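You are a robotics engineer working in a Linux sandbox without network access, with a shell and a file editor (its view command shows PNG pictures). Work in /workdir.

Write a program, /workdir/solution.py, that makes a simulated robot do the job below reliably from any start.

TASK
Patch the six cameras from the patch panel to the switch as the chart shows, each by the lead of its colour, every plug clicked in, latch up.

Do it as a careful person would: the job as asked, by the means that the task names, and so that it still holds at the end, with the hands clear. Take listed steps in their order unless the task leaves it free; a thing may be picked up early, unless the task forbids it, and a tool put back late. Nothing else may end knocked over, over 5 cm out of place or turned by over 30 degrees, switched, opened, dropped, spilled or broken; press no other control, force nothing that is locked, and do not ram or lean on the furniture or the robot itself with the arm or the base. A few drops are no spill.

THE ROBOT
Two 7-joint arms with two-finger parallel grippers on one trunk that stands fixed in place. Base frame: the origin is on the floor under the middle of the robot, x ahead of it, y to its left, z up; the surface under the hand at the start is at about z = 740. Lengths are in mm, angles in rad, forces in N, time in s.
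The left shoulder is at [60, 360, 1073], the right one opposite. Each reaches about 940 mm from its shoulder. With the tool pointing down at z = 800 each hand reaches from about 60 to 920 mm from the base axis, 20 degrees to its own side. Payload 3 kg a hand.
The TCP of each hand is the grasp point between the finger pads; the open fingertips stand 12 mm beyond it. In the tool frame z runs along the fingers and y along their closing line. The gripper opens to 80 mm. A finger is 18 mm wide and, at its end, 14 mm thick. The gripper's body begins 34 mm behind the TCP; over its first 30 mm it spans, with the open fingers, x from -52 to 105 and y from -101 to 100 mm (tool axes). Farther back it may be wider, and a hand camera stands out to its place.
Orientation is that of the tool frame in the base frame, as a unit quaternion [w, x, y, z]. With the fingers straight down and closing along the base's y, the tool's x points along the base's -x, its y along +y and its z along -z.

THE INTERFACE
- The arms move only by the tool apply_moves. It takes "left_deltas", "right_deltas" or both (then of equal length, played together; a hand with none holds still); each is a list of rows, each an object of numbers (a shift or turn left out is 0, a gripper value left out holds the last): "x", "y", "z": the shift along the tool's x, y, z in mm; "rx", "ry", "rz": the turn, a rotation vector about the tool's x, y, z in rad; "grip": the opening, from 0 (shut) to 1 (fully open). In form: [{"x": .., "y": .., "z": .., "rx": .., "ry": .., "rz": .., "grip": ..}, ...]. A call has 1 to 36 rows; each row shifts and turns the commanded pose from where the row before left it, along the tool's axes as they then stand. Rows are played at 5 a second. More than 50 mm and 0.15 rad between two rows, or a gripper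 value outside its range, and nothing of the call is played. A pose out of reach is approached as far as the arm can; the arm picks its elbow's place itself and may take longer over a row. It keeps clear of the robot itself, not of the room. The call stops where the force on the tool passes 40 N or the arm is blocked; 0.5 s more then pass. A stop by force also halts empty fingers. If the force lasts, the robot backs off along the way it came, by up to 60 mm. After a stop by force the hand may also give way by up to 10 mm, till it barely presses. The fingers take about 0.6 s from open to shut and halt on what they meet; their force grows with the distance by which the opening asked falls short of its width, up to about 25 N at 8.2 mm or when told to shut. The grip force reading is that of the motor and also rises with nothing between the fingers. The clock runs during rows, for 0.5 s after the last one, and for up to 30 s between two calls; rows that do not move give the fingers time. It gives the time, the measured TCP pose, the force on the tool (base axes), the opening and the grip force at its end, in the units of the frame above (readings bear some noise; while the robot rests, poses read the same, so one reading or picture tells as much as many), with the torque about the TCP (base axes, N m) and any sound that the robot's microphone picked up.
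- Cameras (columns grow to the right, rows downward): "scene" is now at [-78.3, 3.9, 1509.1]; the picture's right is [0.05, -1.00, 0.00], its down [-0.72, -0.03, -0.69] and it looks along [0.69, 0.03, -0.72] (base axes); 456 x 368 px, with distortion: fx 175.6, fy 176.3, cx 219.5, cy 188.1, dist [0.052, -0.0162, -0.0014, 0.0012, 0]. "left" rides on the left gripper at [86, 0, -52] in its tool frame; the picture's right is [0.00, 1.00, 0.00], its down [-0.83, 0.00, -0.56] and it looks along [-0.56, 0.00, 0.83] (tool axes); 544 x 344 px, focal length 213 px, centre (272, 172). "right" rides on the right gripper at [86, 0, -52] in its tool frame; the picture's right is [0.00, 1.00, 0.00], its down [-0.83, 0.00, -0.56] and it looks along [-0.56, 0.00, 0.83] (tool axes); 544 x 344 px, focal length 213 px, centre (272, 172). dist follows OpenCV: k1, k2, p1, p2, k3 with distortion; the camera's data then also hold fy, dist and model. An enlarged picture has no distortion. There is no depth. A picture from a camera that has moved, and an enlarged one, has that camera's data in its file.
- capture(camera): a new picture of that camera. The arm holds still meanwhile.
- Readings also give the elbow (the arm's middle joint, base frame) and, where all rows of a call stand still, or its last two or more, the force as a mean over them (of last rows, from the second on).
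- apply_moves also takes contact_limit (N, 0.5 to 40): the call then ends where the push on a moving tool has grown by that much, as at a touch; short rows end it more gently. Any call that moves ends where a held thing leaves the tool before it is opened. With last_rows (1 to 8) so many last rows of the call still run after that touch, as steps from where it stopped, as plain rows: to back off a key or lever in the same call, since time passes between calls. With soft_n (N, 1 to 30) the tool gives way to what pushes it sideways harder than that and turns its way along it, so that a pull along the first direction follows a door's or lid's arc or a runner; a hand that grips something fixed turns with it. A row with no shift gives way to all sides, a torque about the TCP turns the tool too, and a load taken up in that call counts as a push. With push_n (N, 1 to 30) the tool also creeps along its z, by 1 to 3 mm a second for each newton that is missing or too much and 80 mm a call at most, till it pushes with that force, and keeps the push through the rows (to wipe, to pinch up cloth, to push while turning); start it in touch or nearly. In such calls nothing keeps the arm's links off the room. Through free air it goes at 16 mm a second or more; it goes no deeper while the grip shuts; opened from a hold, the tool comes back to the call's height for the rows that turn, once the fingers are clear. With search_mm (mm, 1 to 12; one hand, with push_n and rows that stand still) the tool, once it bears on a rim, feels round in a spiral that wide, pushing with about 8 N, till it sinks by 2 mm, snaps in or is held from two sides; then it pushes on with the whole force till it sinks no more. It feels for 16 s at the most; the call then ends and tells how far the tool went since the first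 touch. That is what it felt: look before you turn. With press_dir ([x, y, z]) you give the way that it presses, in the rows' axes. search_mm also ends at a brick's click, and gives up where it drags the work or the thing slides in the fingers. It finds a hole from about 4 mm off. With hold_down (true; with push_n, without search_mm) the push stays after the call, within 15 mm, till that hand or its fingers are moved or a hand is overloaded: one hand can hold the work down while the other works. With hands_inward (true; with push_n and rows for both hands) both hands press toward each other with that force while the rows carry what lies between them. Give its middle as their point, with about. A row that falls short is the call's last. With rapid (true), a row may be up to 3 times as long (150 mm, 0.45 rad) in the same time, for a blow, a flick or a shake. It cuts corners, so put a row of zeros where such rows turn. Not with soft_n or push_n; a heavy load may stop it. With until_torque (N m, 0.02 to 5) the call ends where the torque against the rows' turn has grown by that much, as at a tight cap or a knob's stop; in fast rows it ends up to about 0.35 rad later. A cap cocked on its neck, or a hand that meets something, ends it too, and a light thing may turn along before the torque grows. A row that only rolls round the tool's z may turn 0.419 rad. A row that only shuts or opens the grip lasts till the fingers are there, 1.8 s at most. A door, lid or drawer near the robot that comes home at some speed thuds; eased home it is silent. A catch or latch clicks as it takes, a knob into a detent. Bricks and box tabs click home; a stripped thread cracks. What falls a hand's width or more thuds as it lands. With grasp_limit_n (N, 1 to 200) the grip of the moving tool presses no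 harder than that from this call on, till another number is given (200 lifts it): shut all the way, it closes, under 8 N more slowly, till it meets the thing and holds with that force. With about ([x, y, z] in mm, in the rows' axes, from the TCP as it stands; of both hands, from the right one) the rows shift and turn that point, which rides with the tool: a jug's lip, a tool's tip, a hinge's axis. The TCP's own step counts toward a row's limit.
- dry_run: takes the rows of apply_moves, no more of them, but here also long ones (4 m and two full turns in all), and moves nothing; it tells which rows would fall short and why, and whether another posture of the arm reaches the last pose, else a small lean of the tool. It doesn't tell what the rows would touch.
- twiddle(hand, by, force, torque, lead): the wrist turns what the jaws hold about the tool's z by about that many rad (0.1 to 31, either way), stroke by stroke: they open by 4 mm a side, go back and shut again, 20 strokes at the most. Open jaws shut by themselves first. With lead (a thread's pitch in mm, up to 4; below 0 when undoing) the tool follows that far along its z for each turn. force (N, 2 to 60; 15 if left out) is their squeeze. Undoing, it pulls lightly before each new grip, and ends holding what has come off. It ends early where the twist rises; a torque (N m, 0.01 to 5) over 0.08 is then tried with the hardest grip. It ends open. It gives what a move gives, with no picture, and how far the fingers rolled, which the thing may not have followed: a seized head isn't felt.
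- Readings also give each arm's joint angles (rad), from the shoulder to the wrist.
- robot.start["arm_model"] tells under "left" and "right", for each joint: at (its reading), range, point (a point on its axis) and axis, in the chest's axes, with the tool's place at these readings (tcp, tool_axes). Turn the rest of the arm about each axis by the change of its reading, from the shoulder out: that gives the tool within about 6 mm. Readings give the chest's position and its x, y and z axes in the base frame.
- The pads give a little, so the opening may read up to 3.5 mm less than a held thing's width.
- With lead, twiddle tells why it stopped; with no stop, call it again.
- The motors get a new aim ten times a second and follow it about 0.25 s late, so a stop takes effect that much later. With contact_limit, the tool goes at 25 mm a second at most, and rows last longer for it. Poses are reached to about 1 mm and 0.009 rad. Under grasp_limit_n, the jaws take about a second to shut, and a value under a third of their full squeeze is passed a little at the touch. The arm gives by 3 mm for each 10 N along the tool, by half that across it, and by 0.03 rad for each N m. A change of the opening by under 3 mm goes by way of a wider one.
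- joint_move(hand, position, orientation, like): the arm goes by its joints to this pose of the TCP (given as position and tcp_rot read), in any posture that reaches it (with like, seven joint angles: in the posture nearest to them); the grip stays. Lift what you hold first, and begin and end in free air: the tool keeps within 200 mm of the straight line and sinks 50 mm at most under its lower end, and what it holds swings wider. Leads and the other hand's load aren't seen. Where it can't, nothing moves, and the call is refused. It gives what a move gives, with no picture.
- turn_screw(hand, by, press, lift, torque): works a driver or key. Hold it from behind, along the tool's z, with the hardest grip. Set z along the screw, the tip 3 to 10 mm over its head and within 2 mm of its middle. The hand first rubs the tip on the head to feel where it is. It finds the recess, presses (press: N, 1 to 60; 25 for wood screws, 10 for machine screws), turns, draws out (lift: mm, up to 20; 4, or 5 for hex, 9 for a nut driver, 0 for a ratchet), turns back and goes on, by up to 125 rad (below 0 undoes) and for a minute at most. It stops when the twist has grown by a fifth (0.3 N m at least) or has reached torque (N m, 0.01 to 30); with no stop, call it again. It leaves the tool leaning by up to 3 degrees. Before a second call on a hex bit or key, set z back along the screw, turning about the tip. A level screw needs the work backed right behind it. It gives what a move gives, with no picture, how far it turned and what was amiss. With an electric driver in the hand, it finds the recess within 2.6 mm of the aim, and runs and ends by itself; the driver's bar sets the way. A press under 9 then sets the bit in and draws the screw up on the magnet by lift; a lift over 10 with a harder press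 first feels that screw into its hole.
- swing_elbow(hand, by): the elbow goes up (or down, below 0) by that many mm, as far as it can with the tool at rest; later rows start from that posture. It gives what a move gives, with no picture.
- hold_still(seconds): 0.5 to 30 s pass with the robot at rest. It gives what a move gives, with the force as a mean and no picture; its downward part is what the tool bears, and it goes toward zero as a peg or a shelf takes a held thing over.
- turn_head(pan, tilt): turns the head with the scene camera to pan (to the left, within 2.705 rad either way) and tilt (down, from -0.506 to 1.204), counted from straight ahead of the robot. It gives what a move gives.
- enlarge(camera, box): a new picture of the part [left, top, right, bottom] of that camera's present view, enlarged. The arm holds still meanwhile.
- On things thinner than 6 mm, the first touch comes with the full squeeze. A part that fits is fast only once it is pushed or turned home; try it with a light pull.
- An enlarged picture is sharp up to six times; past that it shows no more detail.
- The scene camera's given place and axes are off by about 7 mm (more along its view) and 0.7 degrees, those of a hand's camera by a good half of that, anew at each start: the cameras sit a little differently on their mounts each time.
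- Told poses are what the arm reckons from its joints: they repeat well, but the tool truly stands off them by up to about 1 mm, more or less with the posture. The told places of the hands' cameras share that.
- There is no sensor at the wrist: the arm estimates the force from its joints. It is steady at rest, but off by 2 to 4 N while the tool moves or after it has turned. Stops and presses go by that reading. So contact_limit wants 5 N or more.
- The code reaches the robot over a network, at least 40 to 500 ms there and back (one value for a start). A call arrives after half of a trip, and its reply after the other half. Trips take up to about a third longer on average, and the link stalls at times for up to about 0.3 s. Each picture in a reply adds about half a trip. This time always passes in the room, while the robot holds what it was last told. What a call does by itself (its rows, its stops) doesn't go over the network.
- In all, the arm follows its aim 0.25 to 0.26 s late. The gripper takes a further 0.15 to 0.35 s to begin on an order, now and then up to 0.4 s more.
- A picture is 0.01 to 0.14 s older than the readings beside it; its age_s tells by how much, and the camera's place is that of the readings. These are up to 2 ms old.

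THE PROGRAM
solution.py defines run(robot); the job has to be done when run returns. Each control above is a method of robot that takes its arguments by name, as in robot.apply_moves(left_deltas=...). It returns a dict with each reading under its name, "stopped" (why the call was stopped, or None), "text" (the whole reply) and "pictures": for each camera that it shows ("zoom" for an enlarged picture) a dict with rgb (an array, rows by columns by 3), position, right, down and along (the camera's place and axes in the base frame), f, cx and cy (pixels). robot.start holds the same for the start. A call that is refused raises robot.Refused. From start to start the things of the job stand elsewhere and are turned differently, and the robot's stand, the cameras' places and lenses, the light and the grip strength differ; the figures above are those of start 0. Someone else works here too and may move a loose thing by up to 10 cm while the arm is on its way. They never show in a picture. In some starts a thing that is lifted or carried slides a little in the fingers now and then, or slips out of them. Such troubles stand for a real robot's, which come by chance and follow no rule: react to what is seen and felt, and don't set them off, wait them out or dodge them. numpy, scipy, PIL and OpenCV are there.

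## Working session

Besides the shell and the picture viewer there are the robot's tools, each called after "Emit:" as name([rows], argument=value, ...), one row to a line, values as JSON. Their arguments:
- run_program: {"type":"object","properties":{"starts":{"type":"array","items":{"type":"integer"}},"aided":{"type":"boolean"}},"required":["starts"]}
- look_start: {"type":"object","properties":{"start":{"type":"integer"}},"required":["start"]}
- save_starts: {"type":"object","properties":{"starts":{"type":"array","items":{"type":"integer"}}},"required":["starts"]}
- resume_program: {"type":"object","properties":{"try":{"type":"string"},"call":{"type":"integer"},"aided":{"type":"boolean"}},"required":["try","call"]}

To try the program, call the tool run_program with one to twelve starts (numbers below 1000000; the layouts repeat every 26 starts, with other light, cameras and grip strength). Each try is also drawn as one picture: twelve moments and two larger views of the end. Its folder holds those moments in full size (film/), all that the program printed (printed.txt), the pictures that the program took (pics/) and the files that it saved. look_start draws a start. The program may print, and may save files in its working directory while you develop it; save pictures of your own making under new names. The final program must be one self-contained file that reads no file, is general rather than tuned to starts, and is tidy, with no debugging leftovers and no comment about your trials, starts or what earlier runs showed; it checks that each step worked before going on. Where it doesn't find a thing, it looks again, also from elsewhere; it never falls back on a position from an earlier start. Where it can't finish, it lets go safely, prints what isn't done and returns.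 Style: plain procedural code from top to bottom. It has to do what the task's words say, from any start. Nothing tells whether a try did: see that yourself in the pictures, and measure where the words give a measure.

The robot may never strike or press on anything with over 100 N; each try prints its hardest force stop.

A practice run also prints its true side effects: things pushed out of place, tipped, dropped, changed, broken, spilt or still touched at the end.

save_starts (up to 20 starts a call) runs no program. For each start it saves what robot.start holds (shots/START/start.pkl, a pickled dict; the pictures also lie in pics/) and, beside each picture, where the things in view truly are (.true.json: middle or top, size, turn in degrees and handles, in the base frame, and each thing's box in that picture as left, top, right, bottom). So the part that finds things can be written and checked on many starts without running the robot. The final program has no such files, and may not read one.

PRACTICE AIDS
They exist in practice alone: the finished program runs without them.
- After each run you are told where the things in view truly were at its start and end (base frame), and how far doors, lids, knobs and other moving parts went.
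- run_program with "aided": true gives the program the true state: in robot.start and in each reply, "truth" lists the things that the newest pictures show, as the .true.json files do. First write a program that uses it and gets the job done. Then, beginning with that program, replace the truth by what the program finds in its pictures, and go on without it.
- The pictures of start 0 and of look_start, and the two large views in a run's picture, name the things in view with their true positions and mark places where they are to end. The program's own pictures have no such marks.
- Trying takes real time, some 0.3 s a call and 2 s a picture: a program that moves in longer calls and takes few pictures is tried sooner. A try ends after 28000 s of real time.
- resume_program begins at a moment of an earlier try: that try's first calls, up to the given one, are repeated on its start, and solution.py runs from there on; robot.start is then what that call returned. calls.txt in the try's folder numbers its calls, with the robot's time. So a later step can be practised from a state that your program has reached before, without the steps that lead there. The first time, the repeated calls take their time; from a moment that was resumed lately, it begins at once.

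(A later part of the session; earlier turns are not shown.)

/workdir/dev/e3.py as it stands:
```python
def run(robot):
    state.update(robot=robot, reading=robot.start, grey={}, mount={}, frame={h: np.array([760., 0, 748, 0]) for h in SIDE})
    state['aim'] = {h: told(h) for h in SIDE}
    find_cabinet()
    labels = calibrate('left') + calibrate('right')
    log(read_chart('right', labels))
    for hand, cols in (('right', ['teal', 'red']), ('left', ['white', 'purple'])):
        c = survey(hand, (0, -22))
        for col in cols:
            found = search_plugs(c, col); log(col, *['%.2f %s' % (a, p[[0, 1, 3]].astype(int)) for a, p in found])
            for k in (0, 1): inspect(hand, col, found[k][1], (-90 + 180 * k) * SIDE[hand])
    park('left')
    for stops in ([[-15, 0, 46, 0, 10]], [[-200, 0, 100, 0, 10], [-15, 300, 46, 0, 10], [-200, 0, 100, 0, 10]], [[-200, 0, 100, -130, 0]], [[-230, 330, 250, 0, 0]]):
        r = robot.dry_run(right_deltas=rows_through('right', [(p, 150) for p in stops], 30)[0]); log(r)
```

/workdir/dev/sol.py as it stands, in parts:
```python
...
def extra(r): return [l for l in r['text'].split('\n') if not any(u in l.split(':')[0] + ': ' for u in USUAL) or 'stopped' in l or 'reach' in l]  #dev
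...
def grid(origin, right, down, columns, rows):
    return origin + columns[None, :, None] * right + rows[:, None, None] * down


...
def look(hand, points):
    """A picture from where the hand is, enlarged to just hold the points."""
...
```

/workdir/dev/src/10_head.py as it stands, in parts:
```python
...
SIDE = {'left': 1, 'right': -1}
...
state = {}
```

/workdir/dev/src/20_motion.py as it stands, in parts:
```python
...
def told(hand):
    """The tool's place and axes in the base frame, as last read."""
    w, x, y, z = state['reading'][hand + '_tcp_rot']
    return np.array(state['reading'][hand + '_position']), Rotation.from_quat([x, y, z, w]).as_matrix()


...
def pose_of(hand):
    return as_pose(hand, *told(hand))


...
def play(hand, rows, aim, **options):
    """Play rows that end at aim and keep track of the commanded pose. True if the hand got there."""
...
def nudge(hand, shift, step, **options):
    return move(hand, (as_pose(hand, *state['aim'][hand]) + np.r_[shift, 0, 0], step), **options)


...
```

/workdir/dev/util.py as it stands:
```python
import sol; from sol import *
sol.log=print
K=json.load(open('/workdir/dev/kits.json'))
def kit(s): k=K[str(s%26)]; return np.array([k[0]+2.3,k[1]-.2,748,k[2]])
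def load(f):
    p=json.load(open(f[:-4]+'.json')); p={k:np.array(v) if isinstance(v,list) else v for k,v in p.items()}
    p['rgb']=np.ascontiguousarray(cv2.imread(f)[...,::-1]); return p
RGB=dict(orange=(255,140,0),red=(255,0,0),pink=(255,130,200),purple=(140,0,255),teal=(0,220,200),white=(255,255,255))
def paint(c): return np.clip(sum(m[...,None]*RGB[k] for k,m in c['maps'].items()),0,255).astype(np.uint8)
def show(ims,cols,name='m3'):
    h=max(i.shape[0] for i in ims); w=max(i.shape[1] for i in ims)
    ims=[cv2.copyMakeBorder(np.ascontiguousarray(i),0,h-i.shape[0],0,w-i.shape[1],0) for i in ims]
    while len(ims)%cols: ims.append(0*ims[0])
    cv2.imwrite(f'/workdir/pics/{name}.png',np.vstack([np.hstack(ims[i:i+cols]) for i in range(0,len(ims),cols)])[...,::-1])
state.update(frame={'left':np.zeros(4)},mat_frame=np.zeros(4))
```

```bash
cd /workdir/dev; cat src/60_leads.py
```

```text
# ---------------------------------------------------------------- seeing the leads

def onto_mat(places):
    """How far each place lies behind the mat's front edge."""
    frame, mat = state['frame']['left'], state['mat_frame']
    return places[..., :3] @ ahead(mat[3] - frame[3]) + (frame - mat)[:3] @ ahead(mat[3]) - MAT_FRONT


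def ground_at(places):
    """The height of the mat or the table under each place."""
    return np.where((onto_mat(places) > 0) & (abs(places[..., 1]) < MAT_SIDE), 0, -MAT_THICKNESS)


def pixel_places(camera):
    """Where each pixel's line of sight meets the mat's level."""
    rows, columns = np.indices(camera['rgb'].shape[:2])
    rays = (np.dstack([columns, rows, 0 * rows]) + np.r_[-camera['centre'], camera['f']]) @ camera['axes'].T
    return camera['eye'] + rays * camera['eye'][2] / np.maximum(-rays[..., 2:], 1)


def ground_colour(rgb, on_mat, size):
    """The colour of the lit mat or table round each pixel."""
    rows, columns = np.indices(on_mat.shape)
    # Black and white specks stand in for the other ground: they leave a median as it is. More white ones lift it.
    specks = np.uint8(255 * ((rows + columns) % 2))[..., None]
    ground = rgb.copy()
    for region in (on_mat, ~on_mat):
        own = np.where(region[..., None], rgb, specks)
        own[(columns + 2 * rows) % 5 == 0] = 255
        ground[region] = cv2.medianBlur(own, size)[region]
    return ground


def with_maps(camera, grey, up_to_x=-4):
    """The camera with a map for each lead: how far each pixel stands out from the ground in that colour."""
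    rgb = cv2.GaussianBlur(camera['rgb'], (0, 0), .6)
    scale, places = camera['f'] / camera['eye'][2], pixel_places(camera)
    ground = ground_colour(rgb, onto_mat(places) > -3, min(2 * int(25 * scale) + 1, 151))
    tint, ground_tint = chroma(rgb) - grey, chroma(ground) - grey
    ways = np.complex64([*COLOURS.values(), TABLE_TINT])[:, None, None] + 1e-3 - ground_tint
    shares = (tint - ground_tint) / ways
    nearest = abs((shares - np.clip(shares.real, .4, 1.2)) * ways).argmin(0)
    maps = {colour: (2.5 * shares[i].real - .55) * (nearest == i) for i, colour in enumerate(COLOURS)}
    lighter = (rgb.sum(2) + 24.) / (ground.sum(2) + 24.) - 1
    white = np.minimum(lighter / (.15 + abs(ground_tint)) - .25, 2 - abs(tint - WHITE_TINT) / .12)
    maps['white'] = cv2.morphologyEx(white, cv2.MORPH_CLOSE, np.ones((2 * int(.9 * scale) + 1,) * 2))
    wanted = places[..., 0] < up_to_x
    return dict(camera, maps={colour: np.float32(np.clip(part, 0, wanted)) for colour, part in maps.items()})


def plug_axes(plug):
    """A plug is [x, y, z, heading, rise, roll] of its boot's middle; its x points to the tip, its z to the latch."""
    return Rotation.from_euler('ZYX', plug[3:] * [1, -1, 1], degrees=True).as_matrix()


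def drawn(camera, plug, top_only=False):
    """Where the plug would show in the picture, by the labels of its parts."""
    canvas, axes = np.zeros(camera['rgb'].shape[:2], np.uint8), plug_axes(plug)
    for label, corners in PLUG_PARTS:
        points = plug[:3] + corners @ axes.T
        if top_only:
            points[:, 2] -= 1.6 * np.minimum(corners[:, 1:] @ axes[2, 1:], 0)
        cv2.fillConvexPoly(canvas, cv2.convexHull(np.int32(16 * project(camera, points))), label, cv2.LINE_8, 4)
    return canvas


def search_plugs(camera, colour):
    """What may be loose plugs of that colour, the likeliest first, as (likeness, plug)."""
    places = grid(0 * X, -Y, -X, np.arange(-400, 400, 1.5), np.arange(0, 530, 1.5))
    own, white = (sample(camera, camera['maps'][name], places) for name in (colour, 'white'))
    above = {'eye': 1500 * Z, 'axes': np.column_stack([-Y, -X, -Z]), 'f': 1000, 'centre': np.array([26, 26]),
             'rgb': np.zeros((53, 53))}
    headings, scores = np.arange(0, 360, 10), []
    for heading in headings:
        parts = drawn(above, np.array([0, 0, 0, heading, 0, 0.]))
        offsets = grid(0 * X, -Y, -X, *[1.5 * np.arange(-26, 27)] * 2)
        along, across = offsets @ ahead(heading), abs(offsets @ ahead(heading + 90))
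        flanks, cable, latch = (parts == 1) & (across > 3), (parts == 1) & (along < -15), parts == 2
        beside = (across > np.interp(along, [-24, -5], [5, 9])) & (across < 13) & (abs(along) < 32)
        beyond = (along > (30 if colour == 'white' else 16)) & (along < 38) & (across < 6)
        kernel = sum(weight * part / part.sum() for weight, part in
                     ((.6, flanks), (.25, cable), (-.6, beside), (-.35, beyond)))
        scores.append(cv2.filter2D(own, -1, kernel) + cv2.filter2D(white, -1, .15 * latch / latch.sum()))
    best, found = np.max(scores, 0) * (places[..., 0] > -498), []
    while best.max() > .3 and len(found) < 5:
        row, column = np.unravel_index(best.argmax(), best.shape)
        place, heading = places[row, column], headings[np.argmax([score[row, column] for score in scores])]
        lifted = place + (camera['eye'] - place) * (ground_at(place) + 5) / camera['eye'][2]
        found.append((float(best.max()), np.r_[lifted, wrapped(heading), 0, 0]))
        best[np.linalg.norm(places - place - np.clip((places - place) @ ahead(heading), -40, 25)[..., None]
                            * ahead(heading), axis=2) < 11] = 0
    return found


def likeness(cameras, colour, plug):
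    """How well the pictures show a plug there: about 1 if they do, below 0 if they do not."""
    total = 0
    for camera in cameras:
        parts = drawn(camera, plug, top_only=colour == 'white')   # white's shaded sides are as grey as the mat
        for label, name in ((1, colour), (2, 'white')):
            shown = camera['maps'][name][parts == label]
            total += (1.6 * shown.sum() - .6 * shown.size) / camera['plug_area']
        total -= 1.6 * camera['maps'][colour][parts == 3].sum() / camera['plug_area']
    return total / len(cameras)


def around(camera, plug):
    """The part of a camera's maps that lies round a plug, at about two pixels a millimetre."""
    scale = 2.2 * ((plug[:3] - camera['eye']) @ camera['axes'][:, 2]) / camera['f']
    shift = 110 - scale * project(camera, plug[:3])
    maps = {name: cv2.GaussianBlur(cv2.warpAffine(part, np.c_[scale * np.eye(2), shift], (220, 220)), (0, 0), 1.2)
            for name, part in camera['maps'].items()}
    near = dict(camera, maps=maps, rgb=maps['white'], f=scale * camera['f'], centre=scale * camera['centre'] + shift)
    return dict(near, plug_area=np.count_nonzero(drawn(near, plug) % 3) + 1)


def climb(score, values, steps):
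    """Improve the values by ever smaller steps, which are the rows of steps and the sums of two of them."""
    moves = [sign * step for step in steps for sign in (1, -1)]
    pairs = [first + second for first, second in itertools.combinations(moves, 2) if np.any(first + second)]
    best = score(values)
    for size in (1, .5, .25, .12):
        for _ in range(12):
            before = best
            for choices in (moves, pairs):
                for step in choices if best == before else ():
                    trial = score(values + size * step)
                    if trial > best:
                        best, values = trial, values + size * step
            if best == before:
                break
    return best, values


def resting_rise(plug):
    """How a plug slopes when nothing lies under it: nose down, if its cable comes over the mat's edge."""
    overhang = -onto_mat(plug) / max(-ahead(plug[3])[0], .1)
    return np.interp(overhang, [0, 15, 240], [0, -7, 0])


def fit_plug(cameras, colour, plug):
    """The pose near plug that two or more pictures show best, and its likeness."""
    near = [around(camera, plug) for camera in cameras]
    to_eye = np.mean([camera['eye'] for camera in cameras], 0) - plug[:3]
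    steps = np.diag([2., 2, 0, 6, 8, 24])
    steps[2, :3] = 3 * to_eye / to_eye[2]

    def score(pose):
        sunk = max(0, ground_at(pose) + 4 - pose[2])
        return likeness(near, colour, pose) - .01 * sunk - (pose[4] / 150) ** 2 - abs(wrapped(pose[5])) / 1200

    _, plug = climb(score, plug, steps[:4])
    plug = max((np.r_[plug[:5], roll] for roll in range(-180, 180, 45)), key=score)
    fit, plug = climb(score, plug, steps)
    slope = resting_rise(plug) if abs(plug[4] - resting_rise(plug)) < 7 else plug[4]
    return np.r_[plug[:4], slope, wrapped(plug[5])], fit


def shown_at(cameras, colour, places):
    """How plainly all cameras show that colour at a two-dimensional array of places."""
    return np.min([sample(camera, camera['maps'][colour], places) for camera in cameras], 0)


def trace_cable(cameras, colour, start):
    """Follow a cable away from its plug while the pictures show it. Points are [x, y, z, heading to the plug]."""
    soft = [cv2.GaussianBlur(camera['maps'][colour], (0, 0), 1.3 * camera['f'] / camera['eye'][2]) for camera in cameras]
    bends, climbs = np.array(list(itertools.product((-18, -9, -3, 0, 3, 9, 18), (-1.5, 0, 1.5)))).T
    paths, sums, support = np.array([[start]]), np.zeros(1), np.ones((1, 1))
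    for _ in range(16):
        headings = paths[:, -1, 3:] + bends
        places = paths[:, -1:, :3] - 6 * ahead(headings) + climbs[:, None] * Z
        places[..., 2] = np.maximum(places[..., 2], ground_at(places) + 2.5)
        shown = np.mean([sample(camera, image, places) for camera, image in zip(cameras, soft)], 0)
        totals = sums[:, None] + shown - (bends / 35) ** 2 - .02 * abs(climbs) - .001 * places[..., 2]
        kept = np.unravel_index(np.argsort(-totals, axis=None)[:300], totals.shape)
        paths = np.concatenate([paths[kept[0]], np.c_[places[kept], headings[kept]][:, None]], 1)
        sums, support = totals[kept], np.c_[support[kept[0]], shown[kept]]
    last = np.flatnonzero(support[0] > .6 * np.median(support[0, 1:6]) + .05)[-1]
    return paths[0, :last + 1]


def crowding(cameras, colour, spot, opening):
    """How much is in the way of fingers that come down round a lead at a spot [x, y, z, heading]; 0 if nothing."""
    across = np.arange(-opening / 2 - 14, opening / 2 + 15)
    footprint = grid(spot[:3], ahead(spot[3] + 90), ahead(spot[3]), across, np.arange(-10., 11))
    column = np.vstack([footprint + height * Z for height in range(-2, 40, 3)])
    under_finger = abs(across) > opening / 2 - 2
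    shown = np.max([shown_at(cameras, name, column) * (under_finger | (name not in (colour, 'white')))
                    for name in COLOURS], 0)
    edge = np.ptp(ground_at(np.array([footprint, footprint + 7 * X]))) > 0 and spot[2] < 2
    return np.mean(shown.reshape(-1, *footprint.shape[:2]).max(0) > .6) + .1 * edge


def free_place(camera, wish):
    """The pose nearest to wish where a plug would lie in the open, in the middle of the table."""
    places = grid(0 * X, X, Y, np.arange(-420, -149, 4.), np.arange(-170, 171, 4.))
    taken, cost = np.max(list(camera['maps'].values()), 0), np.linalg.norm(places[..., :2] - wish[:2], axis=2)
    for along, aside in itertools.product(range(-40, 31, 4), range(-30, 31, 4)):
        near = places + along * ahead(wish[3]) + aside * ahead(wish[3] + 90)
        cost += 40 * (sample(camera, taken, near) > .6) + 5 * (ground_at(near) != ground_at(places))
    place = places.reshape(-1, 3)[cost.argmin()]
    return np.r_[place[:2], ground_at(place) + 5, wish[3], 0, 0]
```

```bash
cd /workdir/dev; cat build.py ed.py story.py seg.py sv.py; ls; ls ../runs; python3 story.py '017*'; python3 story.py '016*'
```

```text
import sys, glob, re
# build.py [final] [extra files...]
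args = sys.argv[1:]; final = 'final' in args
text = ''.join(open(f).read() for f in sorted(glob.glob('/workdir/dev/src/*.py')))
if final: text = ''.join(l for l in text.splitlines(True) if not l.rstrip().endswith('#dev'))
else: open('/workdir/dev/sol.py', 'w').write(text)
text = text.rstrip('\n') + '\n' + ''.join(open(f).read() for f in args if f.endswith('.py'))
if 'lib' not in args: open('/workdir/solution.py', 'w').write(text)
compile(text, 'solution.py', 'exec'); print(len(text.splitlines()), 'lines')
def sub(p,*pairs):
    p='/workdir/dev/src/'+p
    import glob; p,=glob.glob(p+'*')
    s=open(p).read()
    for a,b in pairs:
        assert a in s,(p,a)
        s=s.replace(a,b)
    open(p,'w').write(s)
import sys,re,glob
for d in sorted(glob.glob('/workdir/runs/%s'%sys.argv[1].replace('_','_start'))):
    out=[]
    for l in open(d+'/log.txt'):
        w=l.split()
        if l[:5]=='PATCH': out.append('| %s%s@%.0f'%(w[1][:2],l.split('[')[1].split(']')[0].replace(' ',''),float(w[-1])))
        elif l[:5]=='SPREA': out.append('s'+w[1][:2])
        elif l[:5] in('CHECK','END ['): out.append('| '+w[0]+'@%.0f'%float(w[-1]))
        elif l.startswith('  inspected'):
            f=float(l.split('fit')[1].split()[0])
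            if f<.45: out.append('fit%.0f'%(100*f))
        elif l.startswith('  cable') and '|' in ''.join(out): out.append('LAY')
        elif l.startswith('  FELT') and 'True' not in l: out.append('x')
        elif 'FAILED to take' in l: out.append('NOTAKE')
        elif 'FAILED to plug' in l: out.append('NOPLUG(%s)'%w[6])
        elif 'CAUGHT' in l or 'INJECT' in l or 'UNWIND' in l: out.append(l.strip())
        elif 'FOLLOW' in l:
            v=[float(a) for a in re.findall(r'-?[\d.]+',l)]
            if max(map(abs,v[:4]))>1 or v[4]<.9: out.append('FOLLOW%s'%v)
        elif 'in jack' in l:
            v=[float(a) for a in re.findall(r'-?[\d.]+',l)]
            if v[1]<-3 or v[4]<.45: out.append('jack%d(%d,%.2f)'%(v[0],v[1],v[4]))
        elif 'hold None' in l: out.append('NOHOLD')
        elif 'thud' in l: out.append('thud')
        elif 'left the tool' in l: out.append('SLIP')
        elif 'passed its limit' in l: out.append('FORCE')
        elif 'out of reach' in l: out.append('OOR')
        elif 'blocked' in l: out.append('BLOCKED')
    print(d[14:],' '.join(out)); print()
import sys,re,glob
d,=glob.glob('/workdir/runs/%s'%sys.argv[1].replace('_','_start')); a,b=map(float,sys.argv[2:4]); t=0; opt=sys.argv[4] if len(sys.argv)>4 else ''
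for l in open(d+'/log.txt'):
    m=re.match(r'    (\w+) t ([\d.]+) aim (\[.*?\]) err (\[.*?\]) F (\[.*?\]) w (\S+) el (\[.*?\]) q (\[.*?\]) (.*)',l)
    if m: t=float(m[2])
    if not a<=t<=b: continue
    if m:
        if 's' in opt: continue
        num=lambda s:[float(v) for v in re.findall(r'-?[\d.]+',s)]
        I=lambda s:' '.join('%.0f'%v for v in num(s))
        e=m[9].replace('out of reach, approached as far as the arm can','OOR').replace('(1 is at the shoulder)','').replace('the force on the tool ','').replace('tool went since the first touch','').replace('; the commanded pose','|')
        l=' '.join([' ',m[1][0],m[2],'['+I(m[3])+']','err['+I(m[4])+']' if max(map(abs,num(m[4])))>2 else '','F['+I(m[5])+']' if 'f' in opt else '','w',m[6],m[8] if 'q' in opt else '',e.replace("changed by as much as was asked| now lies on the row","CONTACT").replace("stopped in row","stop").replace("s line, as far along as the tool got","").replace(" (left hand)","").replace(" (right hand)","").replace(" and bears again, or is held from two sides","")[:70]])
    elif 'kept' in l and 'k' not in opt: continue
    print(re.sub(' +',' ',l.rstrip())[:210])
# sv.py cols scale run_start:k[,k..] ...   shows kept pictures (p suffix: painted map)
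import sys,glob
sys.path.insert(0,'/workdir/dev')
from util import *
cols,sc=int(sys.argv[1]),float(sys.argv[2]); ims=[]
for a in sys.argv[3:]:
    r,ks=a.split(':'); d='/workdir/runs/'+r.replace('_','_start')
    if ks[0]=='S':
        fs=sorted(glob.glob(d+'/k*survey.pkl')); ks=','.join(f.split('/k')[-1].split('_')[0] for f in eval('fs[%s]'%ks[1:].replace(';',':')))
    for k in ks.split(','):
        f,=glob.glob(d+'/k%03d_*.pkl'%int(k.rstrip('p'))); t=pickle.load(open(f,'rb'))
        c=t[0][0] if isinstance(t[0],list) else t[0]
        for im in [c['rgb']]+([paint(with_maps(c,t[1]))] if 'p' in k else []):
            if 'survey' in f: im=sample(c,im,grid(0*X,-Y,-X,np.arange(-340,340,1.25),np.arange(-10,470,1.4)))
            im=cv2.resize(im,None,fx=sc,fy=sc,interpolation=cv2.INTER_AREA); cv2.putText(im,r+':'+k,(3,12),0,.45,(255,255,0),1); ims.append(im)
show(ims,cols)
base.py
build.py
cal_0_left.pkl
cal_0_right.pkl
cal_10_left.pkl
cal_10_right.pkl
cal_4_left.pkl
cal_4_right.pkl
e1.py
e2.py
e3.py
e4.py
ed.py
felt.py
held.pkl
kits.json
mont.py
mot.py
moved.py
seg.py
show.sh
slides.py
sol.py
src
src_015
story.py
sv.py
t1.py
t10.py
t11.py
t12.py
t13.py
t14.py
t15.py
t16.py
t17.py
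t18.py
t2.py
t3.py
t4.py
t5.py
t6.py
t7.py
t8.py
t9.py
troubles.py
util.py
vis0.py
002_start1
004_start0
005_start0
006_start0
006_start10
006_start4
007_start0
008_start0
009_start0
010_start0
010_start26
011_start0
011_start104
011_start130
011_start26
011_start52
011_start78
012_start0
012_start104
012_start130
012_start26
012_start52
012_start78
013_start1
013_start13
013_start5
013_start9
014_start0
014_start1
014_start13
014_start130
014_start2
014_start3
014_start5
014_start9
015_start1
015_start2
015_start9
016_start0
016_start1
016_start130
016_start3
016_start5
016_start9
017_start12
017_start18
017_start3
017_start5
017_start7
017_start9
017_start12 ste ste sor sor sre sre spu spu swh swh spi spi | pi4,8@383 | pi8@430 | re2,6@476 | re2@518 LAY | re2@555 | wh3,11@605 | wh11@650 | or0,7@697 | or0@740 LAY | or0@770 LAY | or0@811 | te5,12@867 | te5@917 | pu1,9@966 | pu9@1009 | CHECK@1058 | END@1150

017_start18 ste ste sor sor sre sre spu spu swh swh spi spi | pi4,8@350 | pi8@394 | re2,6@437 | re2@474 LAY | re2@507 | wh3,11@552 CAUGHT CAUGHT CAUGHT | wh11@749 NOHOLD | wh11@761 NOHOLD fit-19 | wh11@776 x x x x NOPLUG(12.7) FOLLOW[-19.4, -11.4, 0.0, 7.8, 0.98] | wh11@918 fit34 LAY | wh11@959 NOHOLD fit-12 | wh11@978 fit0 | wh11@1003 fit21 | wh11@1032 fit8 | wh11@1059 fit-16 | or0,7@1088 LAY | or0,7@1117 LAY | or0,7@1145 LAY | or0,7@1172 LAY | or0,7@1200 LAY | or0,7@1229 LAY | or0,7@1256 LAY | or0,7@1289 LAY | or0,7@1322 LAY | or0,7@1352 LAY | te5,12@1386 BLOCKED BLOCKED | te5@1435 LAY | te5@1468 | pu1,9@1513 LAY | pu1,9@1546 | pu9@1586 | CHECK@1630 jack0(2,-0.54) jack3(-6,0.60) x jack7(2,-0.52) jack11(2,-0.38) | END@1739

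017_start3 ste ste sor sor sre sre spu spu swh swh spi spi | pi4,8@354 | pi8@402 | re2,6@450 | re2@491 LAY | re2@529 | wh3,11@576 | wh11@617 | or0,7@663 | or0@704 LAY | or0@732 LAY | or0@770 | te5,12@824 | te5@871 | pu1,9@919 | pu9@960 | CHECK@1007 jack3(-6,0.68) x | END@1122

017_start5 ste ste sor sor sre sre spu spu swh swh spi spi | pi4,8@330 | pi8@372 | re2,6@413 | re2@455 LAY | re2@494 | wh3,11@538 | wh11@578 | or0,7@621 | or0@662 LAY | or0@695 | te5,12@743 | te5@788 | pu1,9@830 | pu9@869 | CHECK@911 | END@986

017_start7 ste ste sor sor sre sre spu spu swh swh spi spi | pi4,8@396 NOPLUG(12.4) | pi4,8@447 | pi8@499 | re2,6@553 | re2@597 LAY | re2@637 | wh3,11@688 | wh11@733 | or0,7@783 | or0@827 LAY | or0@864 | te5,12@920 | te5@969 | pu1,9@1017 | pu9@1060 | CHECK@1108 | END@1200

017_start9 ste ste sor sor sre sre spu spu swh swh spi spi | pi4,8@362 LAY | pi4,8@392 LAY | pi4,8@418 | pi8@457 LAY | pi8@491 LAY | pi8@537 | re2,6@589 | re2@631 LAY | re2@668 | wh3,11@718 fit28 LAY | wh3,11@761 fit29 LAY | wh3,11@803 fit29 LAY | wh3,11@844 fit28 LAY | wh3,11@885 fit31 LAY | wh3,11@928 fit33 LAY | wh3,11@970 fit30 LAY | wh3,11@1009 fit29 LAY | wh3,11@1051 fit26 LAY | wh3,11@1092 fit30 LAY | or0,7@1140 | or0@1186 LAY | or0@1222 | te5,12@1273 | te5@1322 | pu1,9@1374 fit24 | pu1,9@1387 fit40 LAY | pu1,9@1427 fit32 LAY | pu1,9@1457 fit34 LAY | pu1,9@1486 fit32 LAY | pu1,9@1516 fit32 LAY | pu1,9@1546 fit32 LAY | pu1,9@1577 fit33 LAY | pu1,9@1607 fit31 LAY | pu1,9@1637 fit32 LAY | CHECK@1666 jack1(2,-0.59) jack3(2,-0.41) jack9(2,-0.56) jack11(2,-0.38) | END@1750

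016_start0 ste ste sor sor sre sre spu spu swh swh spi spi | pi4,8@421 | pi8@468 | re2,6@520 | re2@570 NOTAKE jack2(2,-0.50) | re2@610 NOTAKE jack2(2,-0.50) | re2@652 NOTAKE jack2(2,-0.50) | re2@695 NOTAKE jack2(2,-0.51) | re2@736 | wh3,11@792 x | wh11@846 | or0,7@900 x | or0@952 LAY | or0@994 | te5,12@1065 | te5@1122 | pu1,9@1179 | pu9@1228 | CHECK@1281 jack3(-5,0.44) x jack12(-1,0.44) | END@1414
Traceback (most recent call last):
  File "/workdir/dev/story.py", line 15, in <module>
    elif 'FAILED to plug' in l: out.append('NOPLUG(%s)'%w[6])
                                                        ~^^^
IndexError: list index out of range
```

```bash
cd /workdir/dev; cat src/40_cabinet.py src/50_chart.py; sed -n 300,335p ../runs/017_start18/calls.txt | cut -c1-250
```

```text
# ---------------------------------------------------------------- the cabinet

def rim_template(resolution):
    across, up = np.meshgrid(np.arange(-10, 10.1, resolution), np.arange(-9, 9.1, resolution))
    return np.exp(-np.maximum(abs(across) - 7.15, abs(up) - 6) ** 2 / 1.3).astype(np.float32)


def search_cabinet(picture, mat_height):
    """The frame in which the row of jacks fits the picture best, and how well, from 0 to 1."""
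    best, template, columns = (0, None), rim_template(1), np.arange(-510., 511)
    for x, yaw in itertools.product(range(660, 880, 5), range(-8, 9, 2)):
        frame = np.array([x, 0, mat_height, yaw], float)
        face = face_view(placed(picture, frame, np.zeros(6)), columns, np.arange(-21., 22))
        match = cv2.matchTemplate(face, template, cv2.TM_CCOEFF_NORMED)
        fit = np.mean([match[:, 200 - y:801 - y] for y in JACKS], 0)
        row, column = np.unravel_index(fit.argmax(), fit.shape)
        if fit.max() > best[0]:
            best = fit.max(), frame + np.r_[ahead(yaw - 90) * (column - 300) - (row - 12) * Z, 0]
    return best


def find_rims(camera, reach):
    """The jacks that show within reach of where they are expected: their places and their pixels."""
    places, pixels = [], []
    for y in JACKS:
        place = np.array([0, y, RIM_Z])
        corners = project(camera, grid(place, Y, Z, np.array([-12, 12]), np.array([-11, 11])))
        if corners.min() < 0 or (corners > [543, 343]).any():
            continue
        face = face_view(camera, np.arange(-10 - reach, 10.1 + reach, .2) - y, np.arange(-9 - reach, 9.1 + reach, .2))
        _, fit, _, spot = cv2.minMaxLoc(cv2.matchTemplate(face, rim_template(.2), cv2.TM_CCOEFF_NORMED))
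        if fit > .7:
            places.append(place)
            pixels.append(project(camera, place - np.r_[0, np.array(spot) * .2 - reach]))
    return np.reshape(places, (-1, 3)), np.reshape(pixels, (-1, 2))


def find_pads(picture):
    """The pixels of the inner, lower corners of the two dark pads, which must stand against a plain wall."""
    grey = cv2.GaussianBlur(picture['rgb'].mean(2, dtype=np.float32), (0, 0), .8)
    dark = grey < (np.median(grey[150:250, 240:300]) + np.percentile(grey[150:267], 2)) / 2
    _, labels, boxes, _ = cv2.connectedComponentsWithStats(
        cv2.morphologyEx(np.uint8(dark), cv2.MORPH_OPEN, np.ones((7, 7))))
    first, second = (boxes[labels[195:235, column - 15:column + 15].max()] for column in (90, 454))
    return np.array([[first[0] + first[2], first[1]], second[:2]]) - .5


def fit_frame(guess, pads, sightings):
    """The cabinet's frame and the camera's mount that explain where the pads and the rims were seen."""
    def misfit(values):
        frame, mount, wobbles = values[:4], values[4:10], values[10:].reshape(-1, 6)
        parts = [mount / [3, 3, 3, .4, .4, .4], (wobbles / [.5, .5, .5, .1, .1, .1]).ravel(),
                 (frame - guess) / [30, 30, 5, 5]]
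        picture, places, pixels = pads
        parts.append((project(placed(picture, np.zeros(4), mount), places) - pixels).ravel())
        for (picture, places, pixels), wobble in zip(sightings, wobbles):
            parts.append((project(placed(picture, frame, mount + wobble), places) - pixels).ravel() / .4)
        return np.concatenate(parts)
    values = least_squares(misfit, np.r_[guess, np.zeros(6 + 6 * len(sightings))], loss='soft_l1', f_scale=2).x
    return values[:4], values[4:10]


# ---------------------------------------------------------------- the chart

def lettering(ink):
    """The writing in a patch (high values are ink), centred and brought to one size."""
    ink = cv2.morphologyEx(ink, cv2.MORPH_TOPHAT, np.ones((41, 15)))
    low, high = np.percentile(ink, [25, 97])
    ink = np.clip((ink - low) / max(high - low, 1) * 1.6 - .4, 0, 1).astype(np.float32)
    moments = cv2.moments(ink + 1e-6)
    column, row = moments['m10'] / moments['m00'], moments['m01'] / moments['m00']
    across, down = (np.sqrt(moments[name] / moments['m00']) for name in ('mu20', 'mu02'))
    across, down = (across / 18 if across > down else down / 8), down / 8
    to_patch = np.array([[across, 0, column - 40 * across], [0, down, row - 18 * down]])
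    shape = cv2.warpAffine(ink, to_patch, (80, 36), flags=cv2.INTER_LINEAR | cv2.WARP_INVERSE_MAP)
    return cv2.GaussianBlur(shape, (0, 0), 1)


def alike(writing, other):
    """How well two pieces of writing agree once they are laid over each other, up to 1."""
    other = np.pad(other, ((3, 3), (8, 8)))
    return max(cv2.matchTemplate(other, cv2.resize(writing, (width, 36)), cv2.TM_CCOEFF_NORMED).max()
               for width in range(74, 87))


def label_of(camera, jack):
    """The writing over a jack: a dark name on the panel, a light number on the switch."""
    if jack < PANEL_JACKS:
        return lettering(-face_view(camera, np.arange(-11.5, 11.5, .2) - JACKS[jack], np.arange(-22, -13, .2)))
    return lettering(face_view(camera, np.arange(-7, 7, .2) - JACKS[jack], np.arange(-24, -10, .2)))


def chart_entry(camera, right_end):
    """A row of the chart: its name, the chroma of its colour patch against the paper, and its number."""
    name, patch, number = (
        sample(camera, camera['rgb'], grid(right_end, -Y, -CHART_UP, np.arange(*span, .4), np.arange(-half, half, .4)))
        for span, half in (((-198, -141), 14), ((-134, -49), 10), ((-38, -10), 14)))
    tint = chroma(np.median(patch, (0, 1))) - chroma(np.median(number, (0, 1)))
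    return lettering(-name.mean(2)), tint, lettering(-number.mean(2))


def match_chart(entries, labels):
    """The two jacks of each colour, and how well the worst piece of writing matched, up to 1."""
    names, tints, numbers = (np.array(column) for column in zip(*entries))
    name_fit = np.array([[alike(name, label) for label in labels[:PANEL_JACKS]] for name in names])
    number_fit = np.array([[alike(number, label) for label in labels[PANEL_JACKS:]] for number in numbers])
    rows, panel = linear_sum_assignment(-name_fit)
    _, switch = linear_sum_assignment(-number_fit)
    _, colours = linear_sum_assignment(abs(tints[:, None] - np.array(list(COLOURS.values()))) ** 2)
    chart = {list(COLOURS)[colour]: [int(first), int(PANEL_JACKS + second)]
             for colour, first, second in zip(colours, panel, switch)}
    log('chart fits', *[np.round(100 * v).astype(int) for v in (name_fit[rows, panel], np.sort(name_fit)[:, -2], number_fit[rows, switch], np.sort(number_fit)[:, -2], abs(tints - np.array(list(COLOURS.values()))[colours]))])  #dev
    return chart, min(name_fit[rows, panel].min(), number_fit[rows, switch].min())

300 555.7 s enlarge
301 556.5 s dry_run
302 559.1 s apply_moves
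303 559.2 s enlarge
304 560.7 s apply_moves
305 560.9 s enlarge
306 563.7 s apply_moves
307 565.2 s apply_moves
308 567.2 s apply_moves
309 568.4 s apply_moves
310 574.4 s apply_moves
311 576.4 s apply_moves
312 577.9 s apply_moves
313 582.3 s apply_moves
314 584.0 s apply_moves
315 584.8 s apply_moves
316 586.1 s apply_moves
317 587.3 s apply_moves
318 727.5 s apply_moves
319 728.7 s apply_moves
320 730.1 s apply_moves
321 731.4 s apply_moves
322 734.0 s apply_moves
323 738.6 s apply_moves
324 745.4 s apply_moves
325 746.7 s apply_moves
326 748.7 s apply_moves
327 752.4 s apply_moves
328 752.5 s enlarge
329 756.5 s apply_moves
330 759.4 s apply_moves
331 759.5 s enlarge
332 761.0 s apply_moves
333 761.2 s enlarge
334 766.8 s apply_moves
335 766.9 s enlarge
```

```bash
cd /workdir/dev; python3 seg.py 017_18 570 750 f; grep -n "727.5" -A1 ../runs/017_start18/log.txt | cut -c1-900; cat troubles.py; cat e4.py | head -60
```

```text
 l 574.4 [-41 108 100 0 8] F[2 0 1] w 12.7
 l 576.4 [-41 108 46 0 8] F[3 -0 1] w 12.7
 l 577.9 [-32 108 46 -0 8] F[-2 0 0] w 12.7
 l 582.3 [-32 108 46 -0 8] err[20 0 -1 0 -0] F[-3 -0 0] w 12.7 ['the left : [12.0, 0.1, -0.3]', 'heard: snap', 'stop 1: it sank| is n
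 l 584.0 [-18 108 45 0 8] err[5 0 -0 -0 -0] F[0 -0 0] w 12.7 ["stop 5: CONTACT'"]
 FELT left yaw 0 click True off [ 2.5 0.3 -0.4 0.1 -0.4] pulled 0.0 w 12.7
 l 584.8 [-13 108 45 0 8] F[1 -1 0] w 12.7
 DONE width 12.7 12.7 at jack True
 l 586.1 [-13 108 45 0 8] F[0 -0 -0] w 16.3
 l 587.3 [-13 108 63 0 8] err[0 0 -18 -0 -0] F[0 -1 0] w 14.6 ["stop 3: CONTACT'"]
 CAUGHT
 l 727.5 [-13 108 45 0 8] F[-1 1 0] w 14.8
 l 728.7 [-13 108 63 0 8] err[-0 0 -18 0 -0] F[-1 0 -0] w 14.6 ["stop 3: CONTACT'"]
 CAUGHT
 l 730.1 [-13 108 46 0 8] F[-1 1 -0] w 14.8
 l 731.4 [-13 108 63 0 8] err[-0 -0 -17 -0 0] F[-0 -0 0] w 14.6 ["stop 4: CONTACT'"]
 CAUGHT
 l 734.0 [-13 108 46 0 8] F[-4 -0 1] w 14.6
 l 738.6 [-13 108 63 0 8] err[1 0 -4 -0 -0] F[2 -2 -13] w 14.6
 l 745.4 [-12 108 62 0 8] err[-1 -0 -6 -0 -0] F[-4 -0 -11] w 16.3
 l 746.7 [-13 108 56 -0 8] F[-3 0 -11] w 16.3
 l 748.7 [-13 108 100 -0 8] err[2 -1 3 1 0] F[3 -2 -15] w 17.1
PATCH white [11] t 748.7
368:    left t 727.5 aim [-12.6 108.4  45.3   0.1   7.7] err [ 0.   0.   0.1  0.4 -0.1] F [-0.7, 0.7, 0.2] w 14.8 el [ 297.  169. 1191.] q [ 0.8  1.  -0.5  1.5  0.6  0.7  0.1] 
369-    left t 728.7 aim [-12.6 108.3  63.3   0.1   7.8] err [ -0.2   0.1 -17.6   0.3  -0. ] F [-0.7, 0.2, -0.1] w 14.6 el [ 297.  169. 1192.] q [ 0.8  1.  -0.5  1.5  0.6  0.7  0.1] ["stopped in row 3 (left hand): the force on the tool changed by as much as was asked; the commanded pose now lies on the row's line, as far along as the tool got"]
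import sys,re,glob
for d in sorted(glob.glob('/workdir/runs/%s*'%sys.argv[1])):
    print('==',d[14:]); last=-99; n=0; ctx=''
    for l in open(d+'/log.txt'):
        if l[:5] in('PATCH','SPREA','CHECK'): ctx=l.split(' t ')[0].strip()
        m=re.match(r'    (\w+) t ([\d.]+) aim (\[.*?\]) err (\[.*?\]) F (\[.*?\]) w (\S+) el (\[.*?\]) q (\[.*?\]) (.+)',l)
        if not m: continue
        e=m[9]
        if not ('reach' in e or 'stopped' in e) or 'it sank' in e or ('contact' in e or 'touch' in e) and 'all' not in sys.argv: continue
        t=float(m[2])
        if t-last>25 and n<int(sys.argv[2]):
            e=e.replace('out of reach, approached as far as the arm can','OOR').replace('(1 is at the shoulder)','')
            print(re.sub(' +',' ',' '.join([ctx,m[1],m[2],m[3],'err',m[4],'w',m[6],'q',m[8],e[:125]]))); n+=1
        last=t

def run(robot):
    state.update(robot=robot, reading=robot.start, grey={}, mount={}, seated=set(),
                 frame={hand: np.array([760., 0, 748, 0]) for hand in SIDE},
                 owner=dict.fromkeys(COLOURS, 'left'), lies_at=dict.fromkeys(COLOURS, 0))
    state['aim'] = {hand: told(hand) for hand in SIDE}
    get_ready()
    n = int(os.getcwd().split('start')[-1])
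    del FAN[4:]
    FAN[3] = (-200, 90, -115)
    hand = 'right' if n == 9 else 'left'
    spread(hand)
    c = survey(hand)
    a, b = ('orange', 'teal') if n == 9 else ('white', 'purple')
    todo = [(a, p) for _, p in search_plugs(c, a)[:2]] + [(b, max([p for _, p in search_plugs(c, b)[:2]], key=lambda p: p[0]))]
    for colour, guess in todo:
        h = OTHER[hand] if cramped(hand, guess) else hand
        for k in range(4):
            log('ROLL', colour, k)
            yaw = easy_yaw(h, guess[3])
            if k in (1, 2) and h == hand: inspect(h, colour, guess, yaw + 180 * SIDE[h])
            plug, cameras = inspect(h, colour, guess, yaw)
            if plug is None: plug = guess.copy()
            guess = np.r_[plug[:4], 0, 0]
            if k == 3: break
            plug[5] = [90, 90, -180][k] * (1 if n % 2 else -1)
            roll_upright(h, cameras, colour, plug)
```

View /workdir/runs/017_start5/film.png

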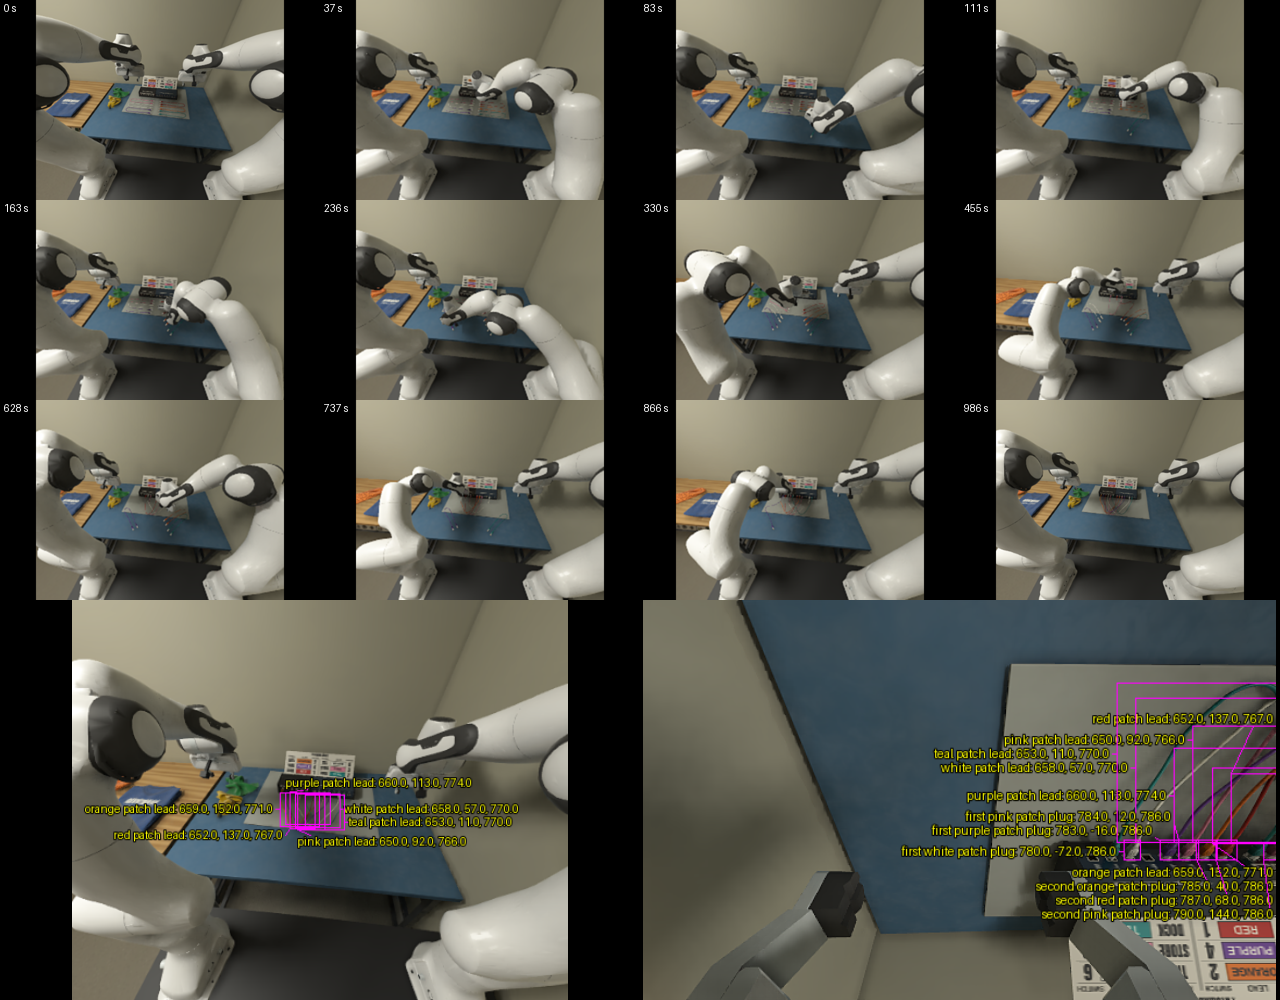

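```bash
cd /workdir/dev; cat util.py; python3 sv.py 2 1.2 '017_5:S0;3' '017_5:S-1;'; ls ../runs/017_start5 | grep jack
```

```text
import sol; from sol import *
sol.log=print
K=json.load(open('/workdir/dev/kits.json'))
def kit(s): k=K[str(s%26)]; return np.array([k[0]+2.3,k[1]-.2,748,k[2]])
def load(f):
    p=json.load(open(f[:-4]+'.json')); p={k:np.array(v) if isinstance(v,list) else v for k,v in p.items()}
    p['rgb']=np.ascontiguousarray(cv2.imread(f)[...,::-1]); return p
RGB=dict(orange=(255,140,0),red=(255,0,0),pink=(255,130,200),purple=(140,0,255),teal=(0,220,200),white=(255,255,255))
def paint(c): return np.clip(sum(m[...,None]*RGB[k] for k,m in c['maps'].items()),0,255).astype(np.uint8)
def show(ims,cols,name='m3'):
    h=max(i.shape[0] for i in ims); w=max(i.shape[1] for i in ims)
    ims=[cv2.copyMakeBorder(np.ascontiguousarray(i),0,h-i.shape[0],0,w-i.shape[1],0) for i in ims]
    while len(ims)%cols: ims.append(0*ims[0])
    cv2.imwrite(f'/workdir/pics/{name}.png',np.vstack([np.hstack(ims[i:i+cols]) for i in range(0,len(ims),cols)])[...,::-1])
state.update(frame={'left':np.zeros(4)},mat_frame=np.zeros(4))
k062_jack_orange_0.pkl
k063_jack_purple_1.pkl
k064_jack_red_2.pkl
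k065_jack_white_3.pkl
k066_jack_pink_4.pkl
k067_jack_teal_5.pkl
k068_jack_red_6.pkl
k069_jack_orange_7.pkl
k070_jack_pink_8.pkl
k071_jack_purple_9.pkl
k072_jack_white_11.pkl
k073_jack_teal_12.pkl
```

View /workdir/pics/m3.png

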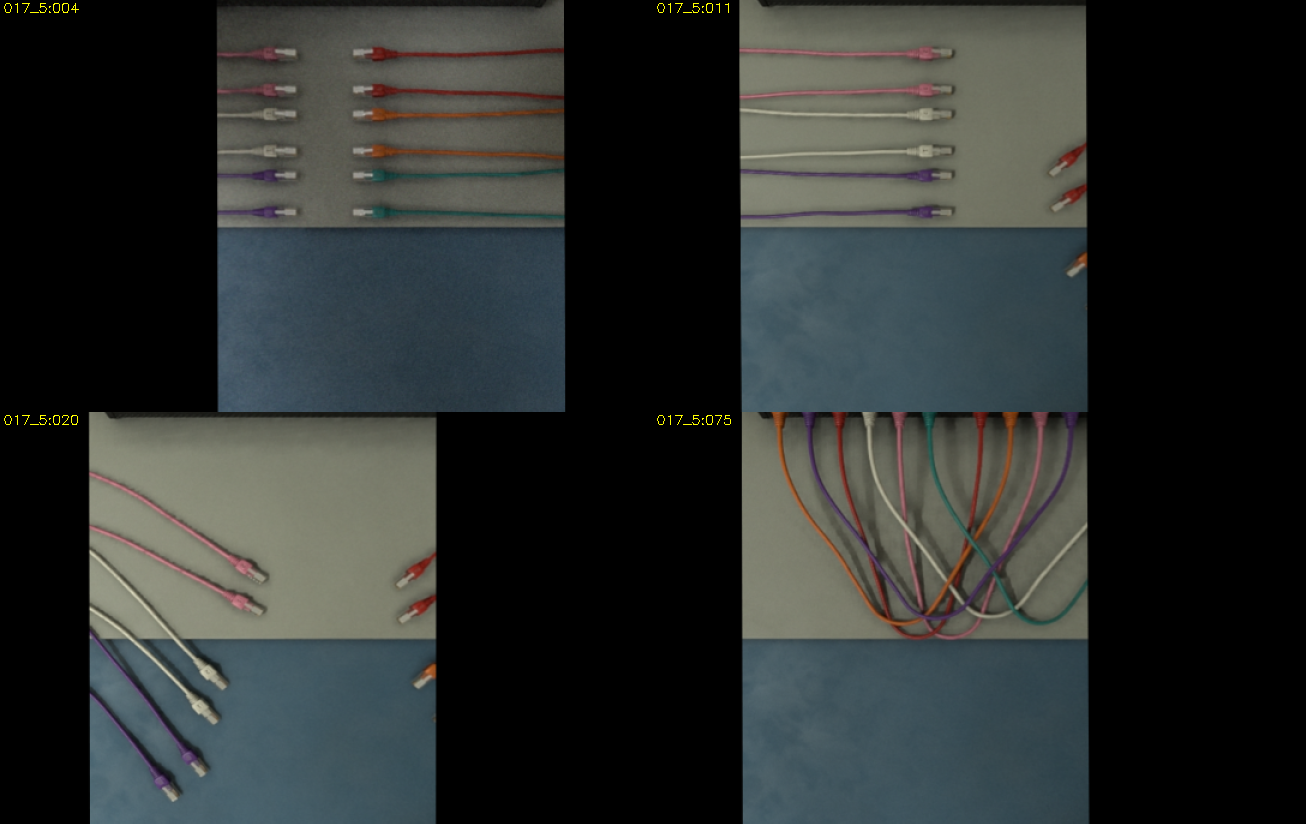

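```bash
cd /workdir/dev; grep -n "pickle" e1.py e2.py e3.py | head; grep -n "kept.*state" ../runs/017_start18/log.txt | sed -n 5,7p; grep -h -A2 "  DONE" ../runs/017_start{3,5,7,12}/log.txt | grep -v DONE | grep -v '^--' | sed -E 's/.*(left|right) t ([0-9.]+) aim \[ *([-0-9.]+) +([-0-9.]+).* w ([0-9.]+) el.*/\2 y\4 w\5/' | paste - - | awk '{print $2,$3,$6}' | paste - - - - - -
cat > e5.py <<'E'


def run(robot):
    import glob
    state.update(pickle.load(open(sorted(glob.glob('/workdir/runs/017_start18/k*_state.pkl'))[5], 'rb')))
    state.update(robot=robot, reading=robot.start)
    state['aim'] = {hand: told(hand) for hand in SIDE}
    h = 'left'
    def say(n):
        r = state['reading']; print(n, 't', r['t'], 'w', r[h + '_width'], 'gf', r[h + '_gripper_force'], 'F', r[h + '_wrist_force'], pose_of(h), extra(r))
    say('start')
    def pic():
        look(h, grid(pose_of(h)[:3], X, Y, np.array([-30, 20]), np.array([-45, 45])))
    pic()
    play(h, [{'grip': 13.7 / 80}], state['aim'][h]); say('13.7')
    for i in range(4):
        state['reading'] = robot.hold_still(seconds=.5); say('wait')
    pic()
    play(h, [{'grip': 0}], state['aim'][h]); say('shut')
    play(h, [{'grip': 0}], state['aim'][h], grasp_limit_n=1); say('shut lim 1')
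    for i in range(2):
        state['reading'] = robot.hold_still(seconds=.5); say('wait')
    play(h, [{'grip': 17 / 80}], state['aim'][h], grasp_limit_n=1); say('17 lim 1')
    for i in range(2):
        state['reading'] = robot.hold_still(seconds=.5); say('wait')
    pic()
    play(h, [{'grip': 20 / 80}], state['aim'][h], grasp_limit_n=1); say('20 lim 1')
    for i in range(2):
        state['reading'] = robot.hold_still(seconds=.5); say('wait')
    pic()
    play(h, [{'grip': 13.7 / 80}], state['aim'][h], grasp_limit_n=200); say('13.7')
    for i in range(2):
        state['reading'] = robot.hold_still(seconds=.5); say('wait')
    for i in range(4):
        nudge(h, [0, 0, 1.5], 1, contact_limit=10, rest=2); say('up')
E
python3 build.py e5.py
```

```text
314:   kept k031_state
343:   kept k034_state
380:   kept k037_state
y80. w13.6 w13.4	y-51.6 w13.4 w13.4	y4.2 w13.6 w13.6	y136.1 w13.4 w13.4	y108. w13.6 w13.6	y-135.7 w14.0 w14.0
y-23.7 w13.4 w13.2	y192. w13.6 w13.4	y-163.7 w13.6 w13.6	y51.9 w14.0 w13.6	y164.6 w13.6 w13.8	y-79.1 w13.4 w13.2
y79.8 w13.9 w13.6	y-52.3 w13.6 w13.6	y4.1 w13.6 w13.6	y136. w13.3 w13.3	y108.1 w13.3 w13.3	y-136.3 w13.6 w13.6
y-24.2 w13.6 w13.3	y192. w13.9 w13.9	y-164.5 w13.9 w13.9	y52. w13.9 w13.9	y164.1 w13.6 w13.3	y-80.2 w13.6 w13.6
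y80. w13.9 w13.9	y-52.1 w13.9 w13.9	y3.7 w13.9 w13.9	y135.9 w13.8 w13.8	y108. w13.4 w13.4	y-135.9 w13.4 w13.4
y-24. w13.4 w13.4	y192. w13.9 w13.9	y-164. w13.9 w13.9	y51.9 w13.9 w13.9	y164. w13.4 w13.4	y-79.8 w13.9 w13.9
y80. w13.6 w13.6	y-52.3 w13.6 w13.6	y3.6 w14.0 w14.0	y135.7 w14.0 w14.0	y108. w13.6 w13.3	y-136.4 w14.0 w14.0
y-24.3 w13.8 w13.8	y192. w13.6 w13.6	y-164.3 w13.3 w13.1	y51.9 w13.6 w13.6	y164.2 w13.8 w13.8	y-80. w13.6 w13.6
1109 lines
```

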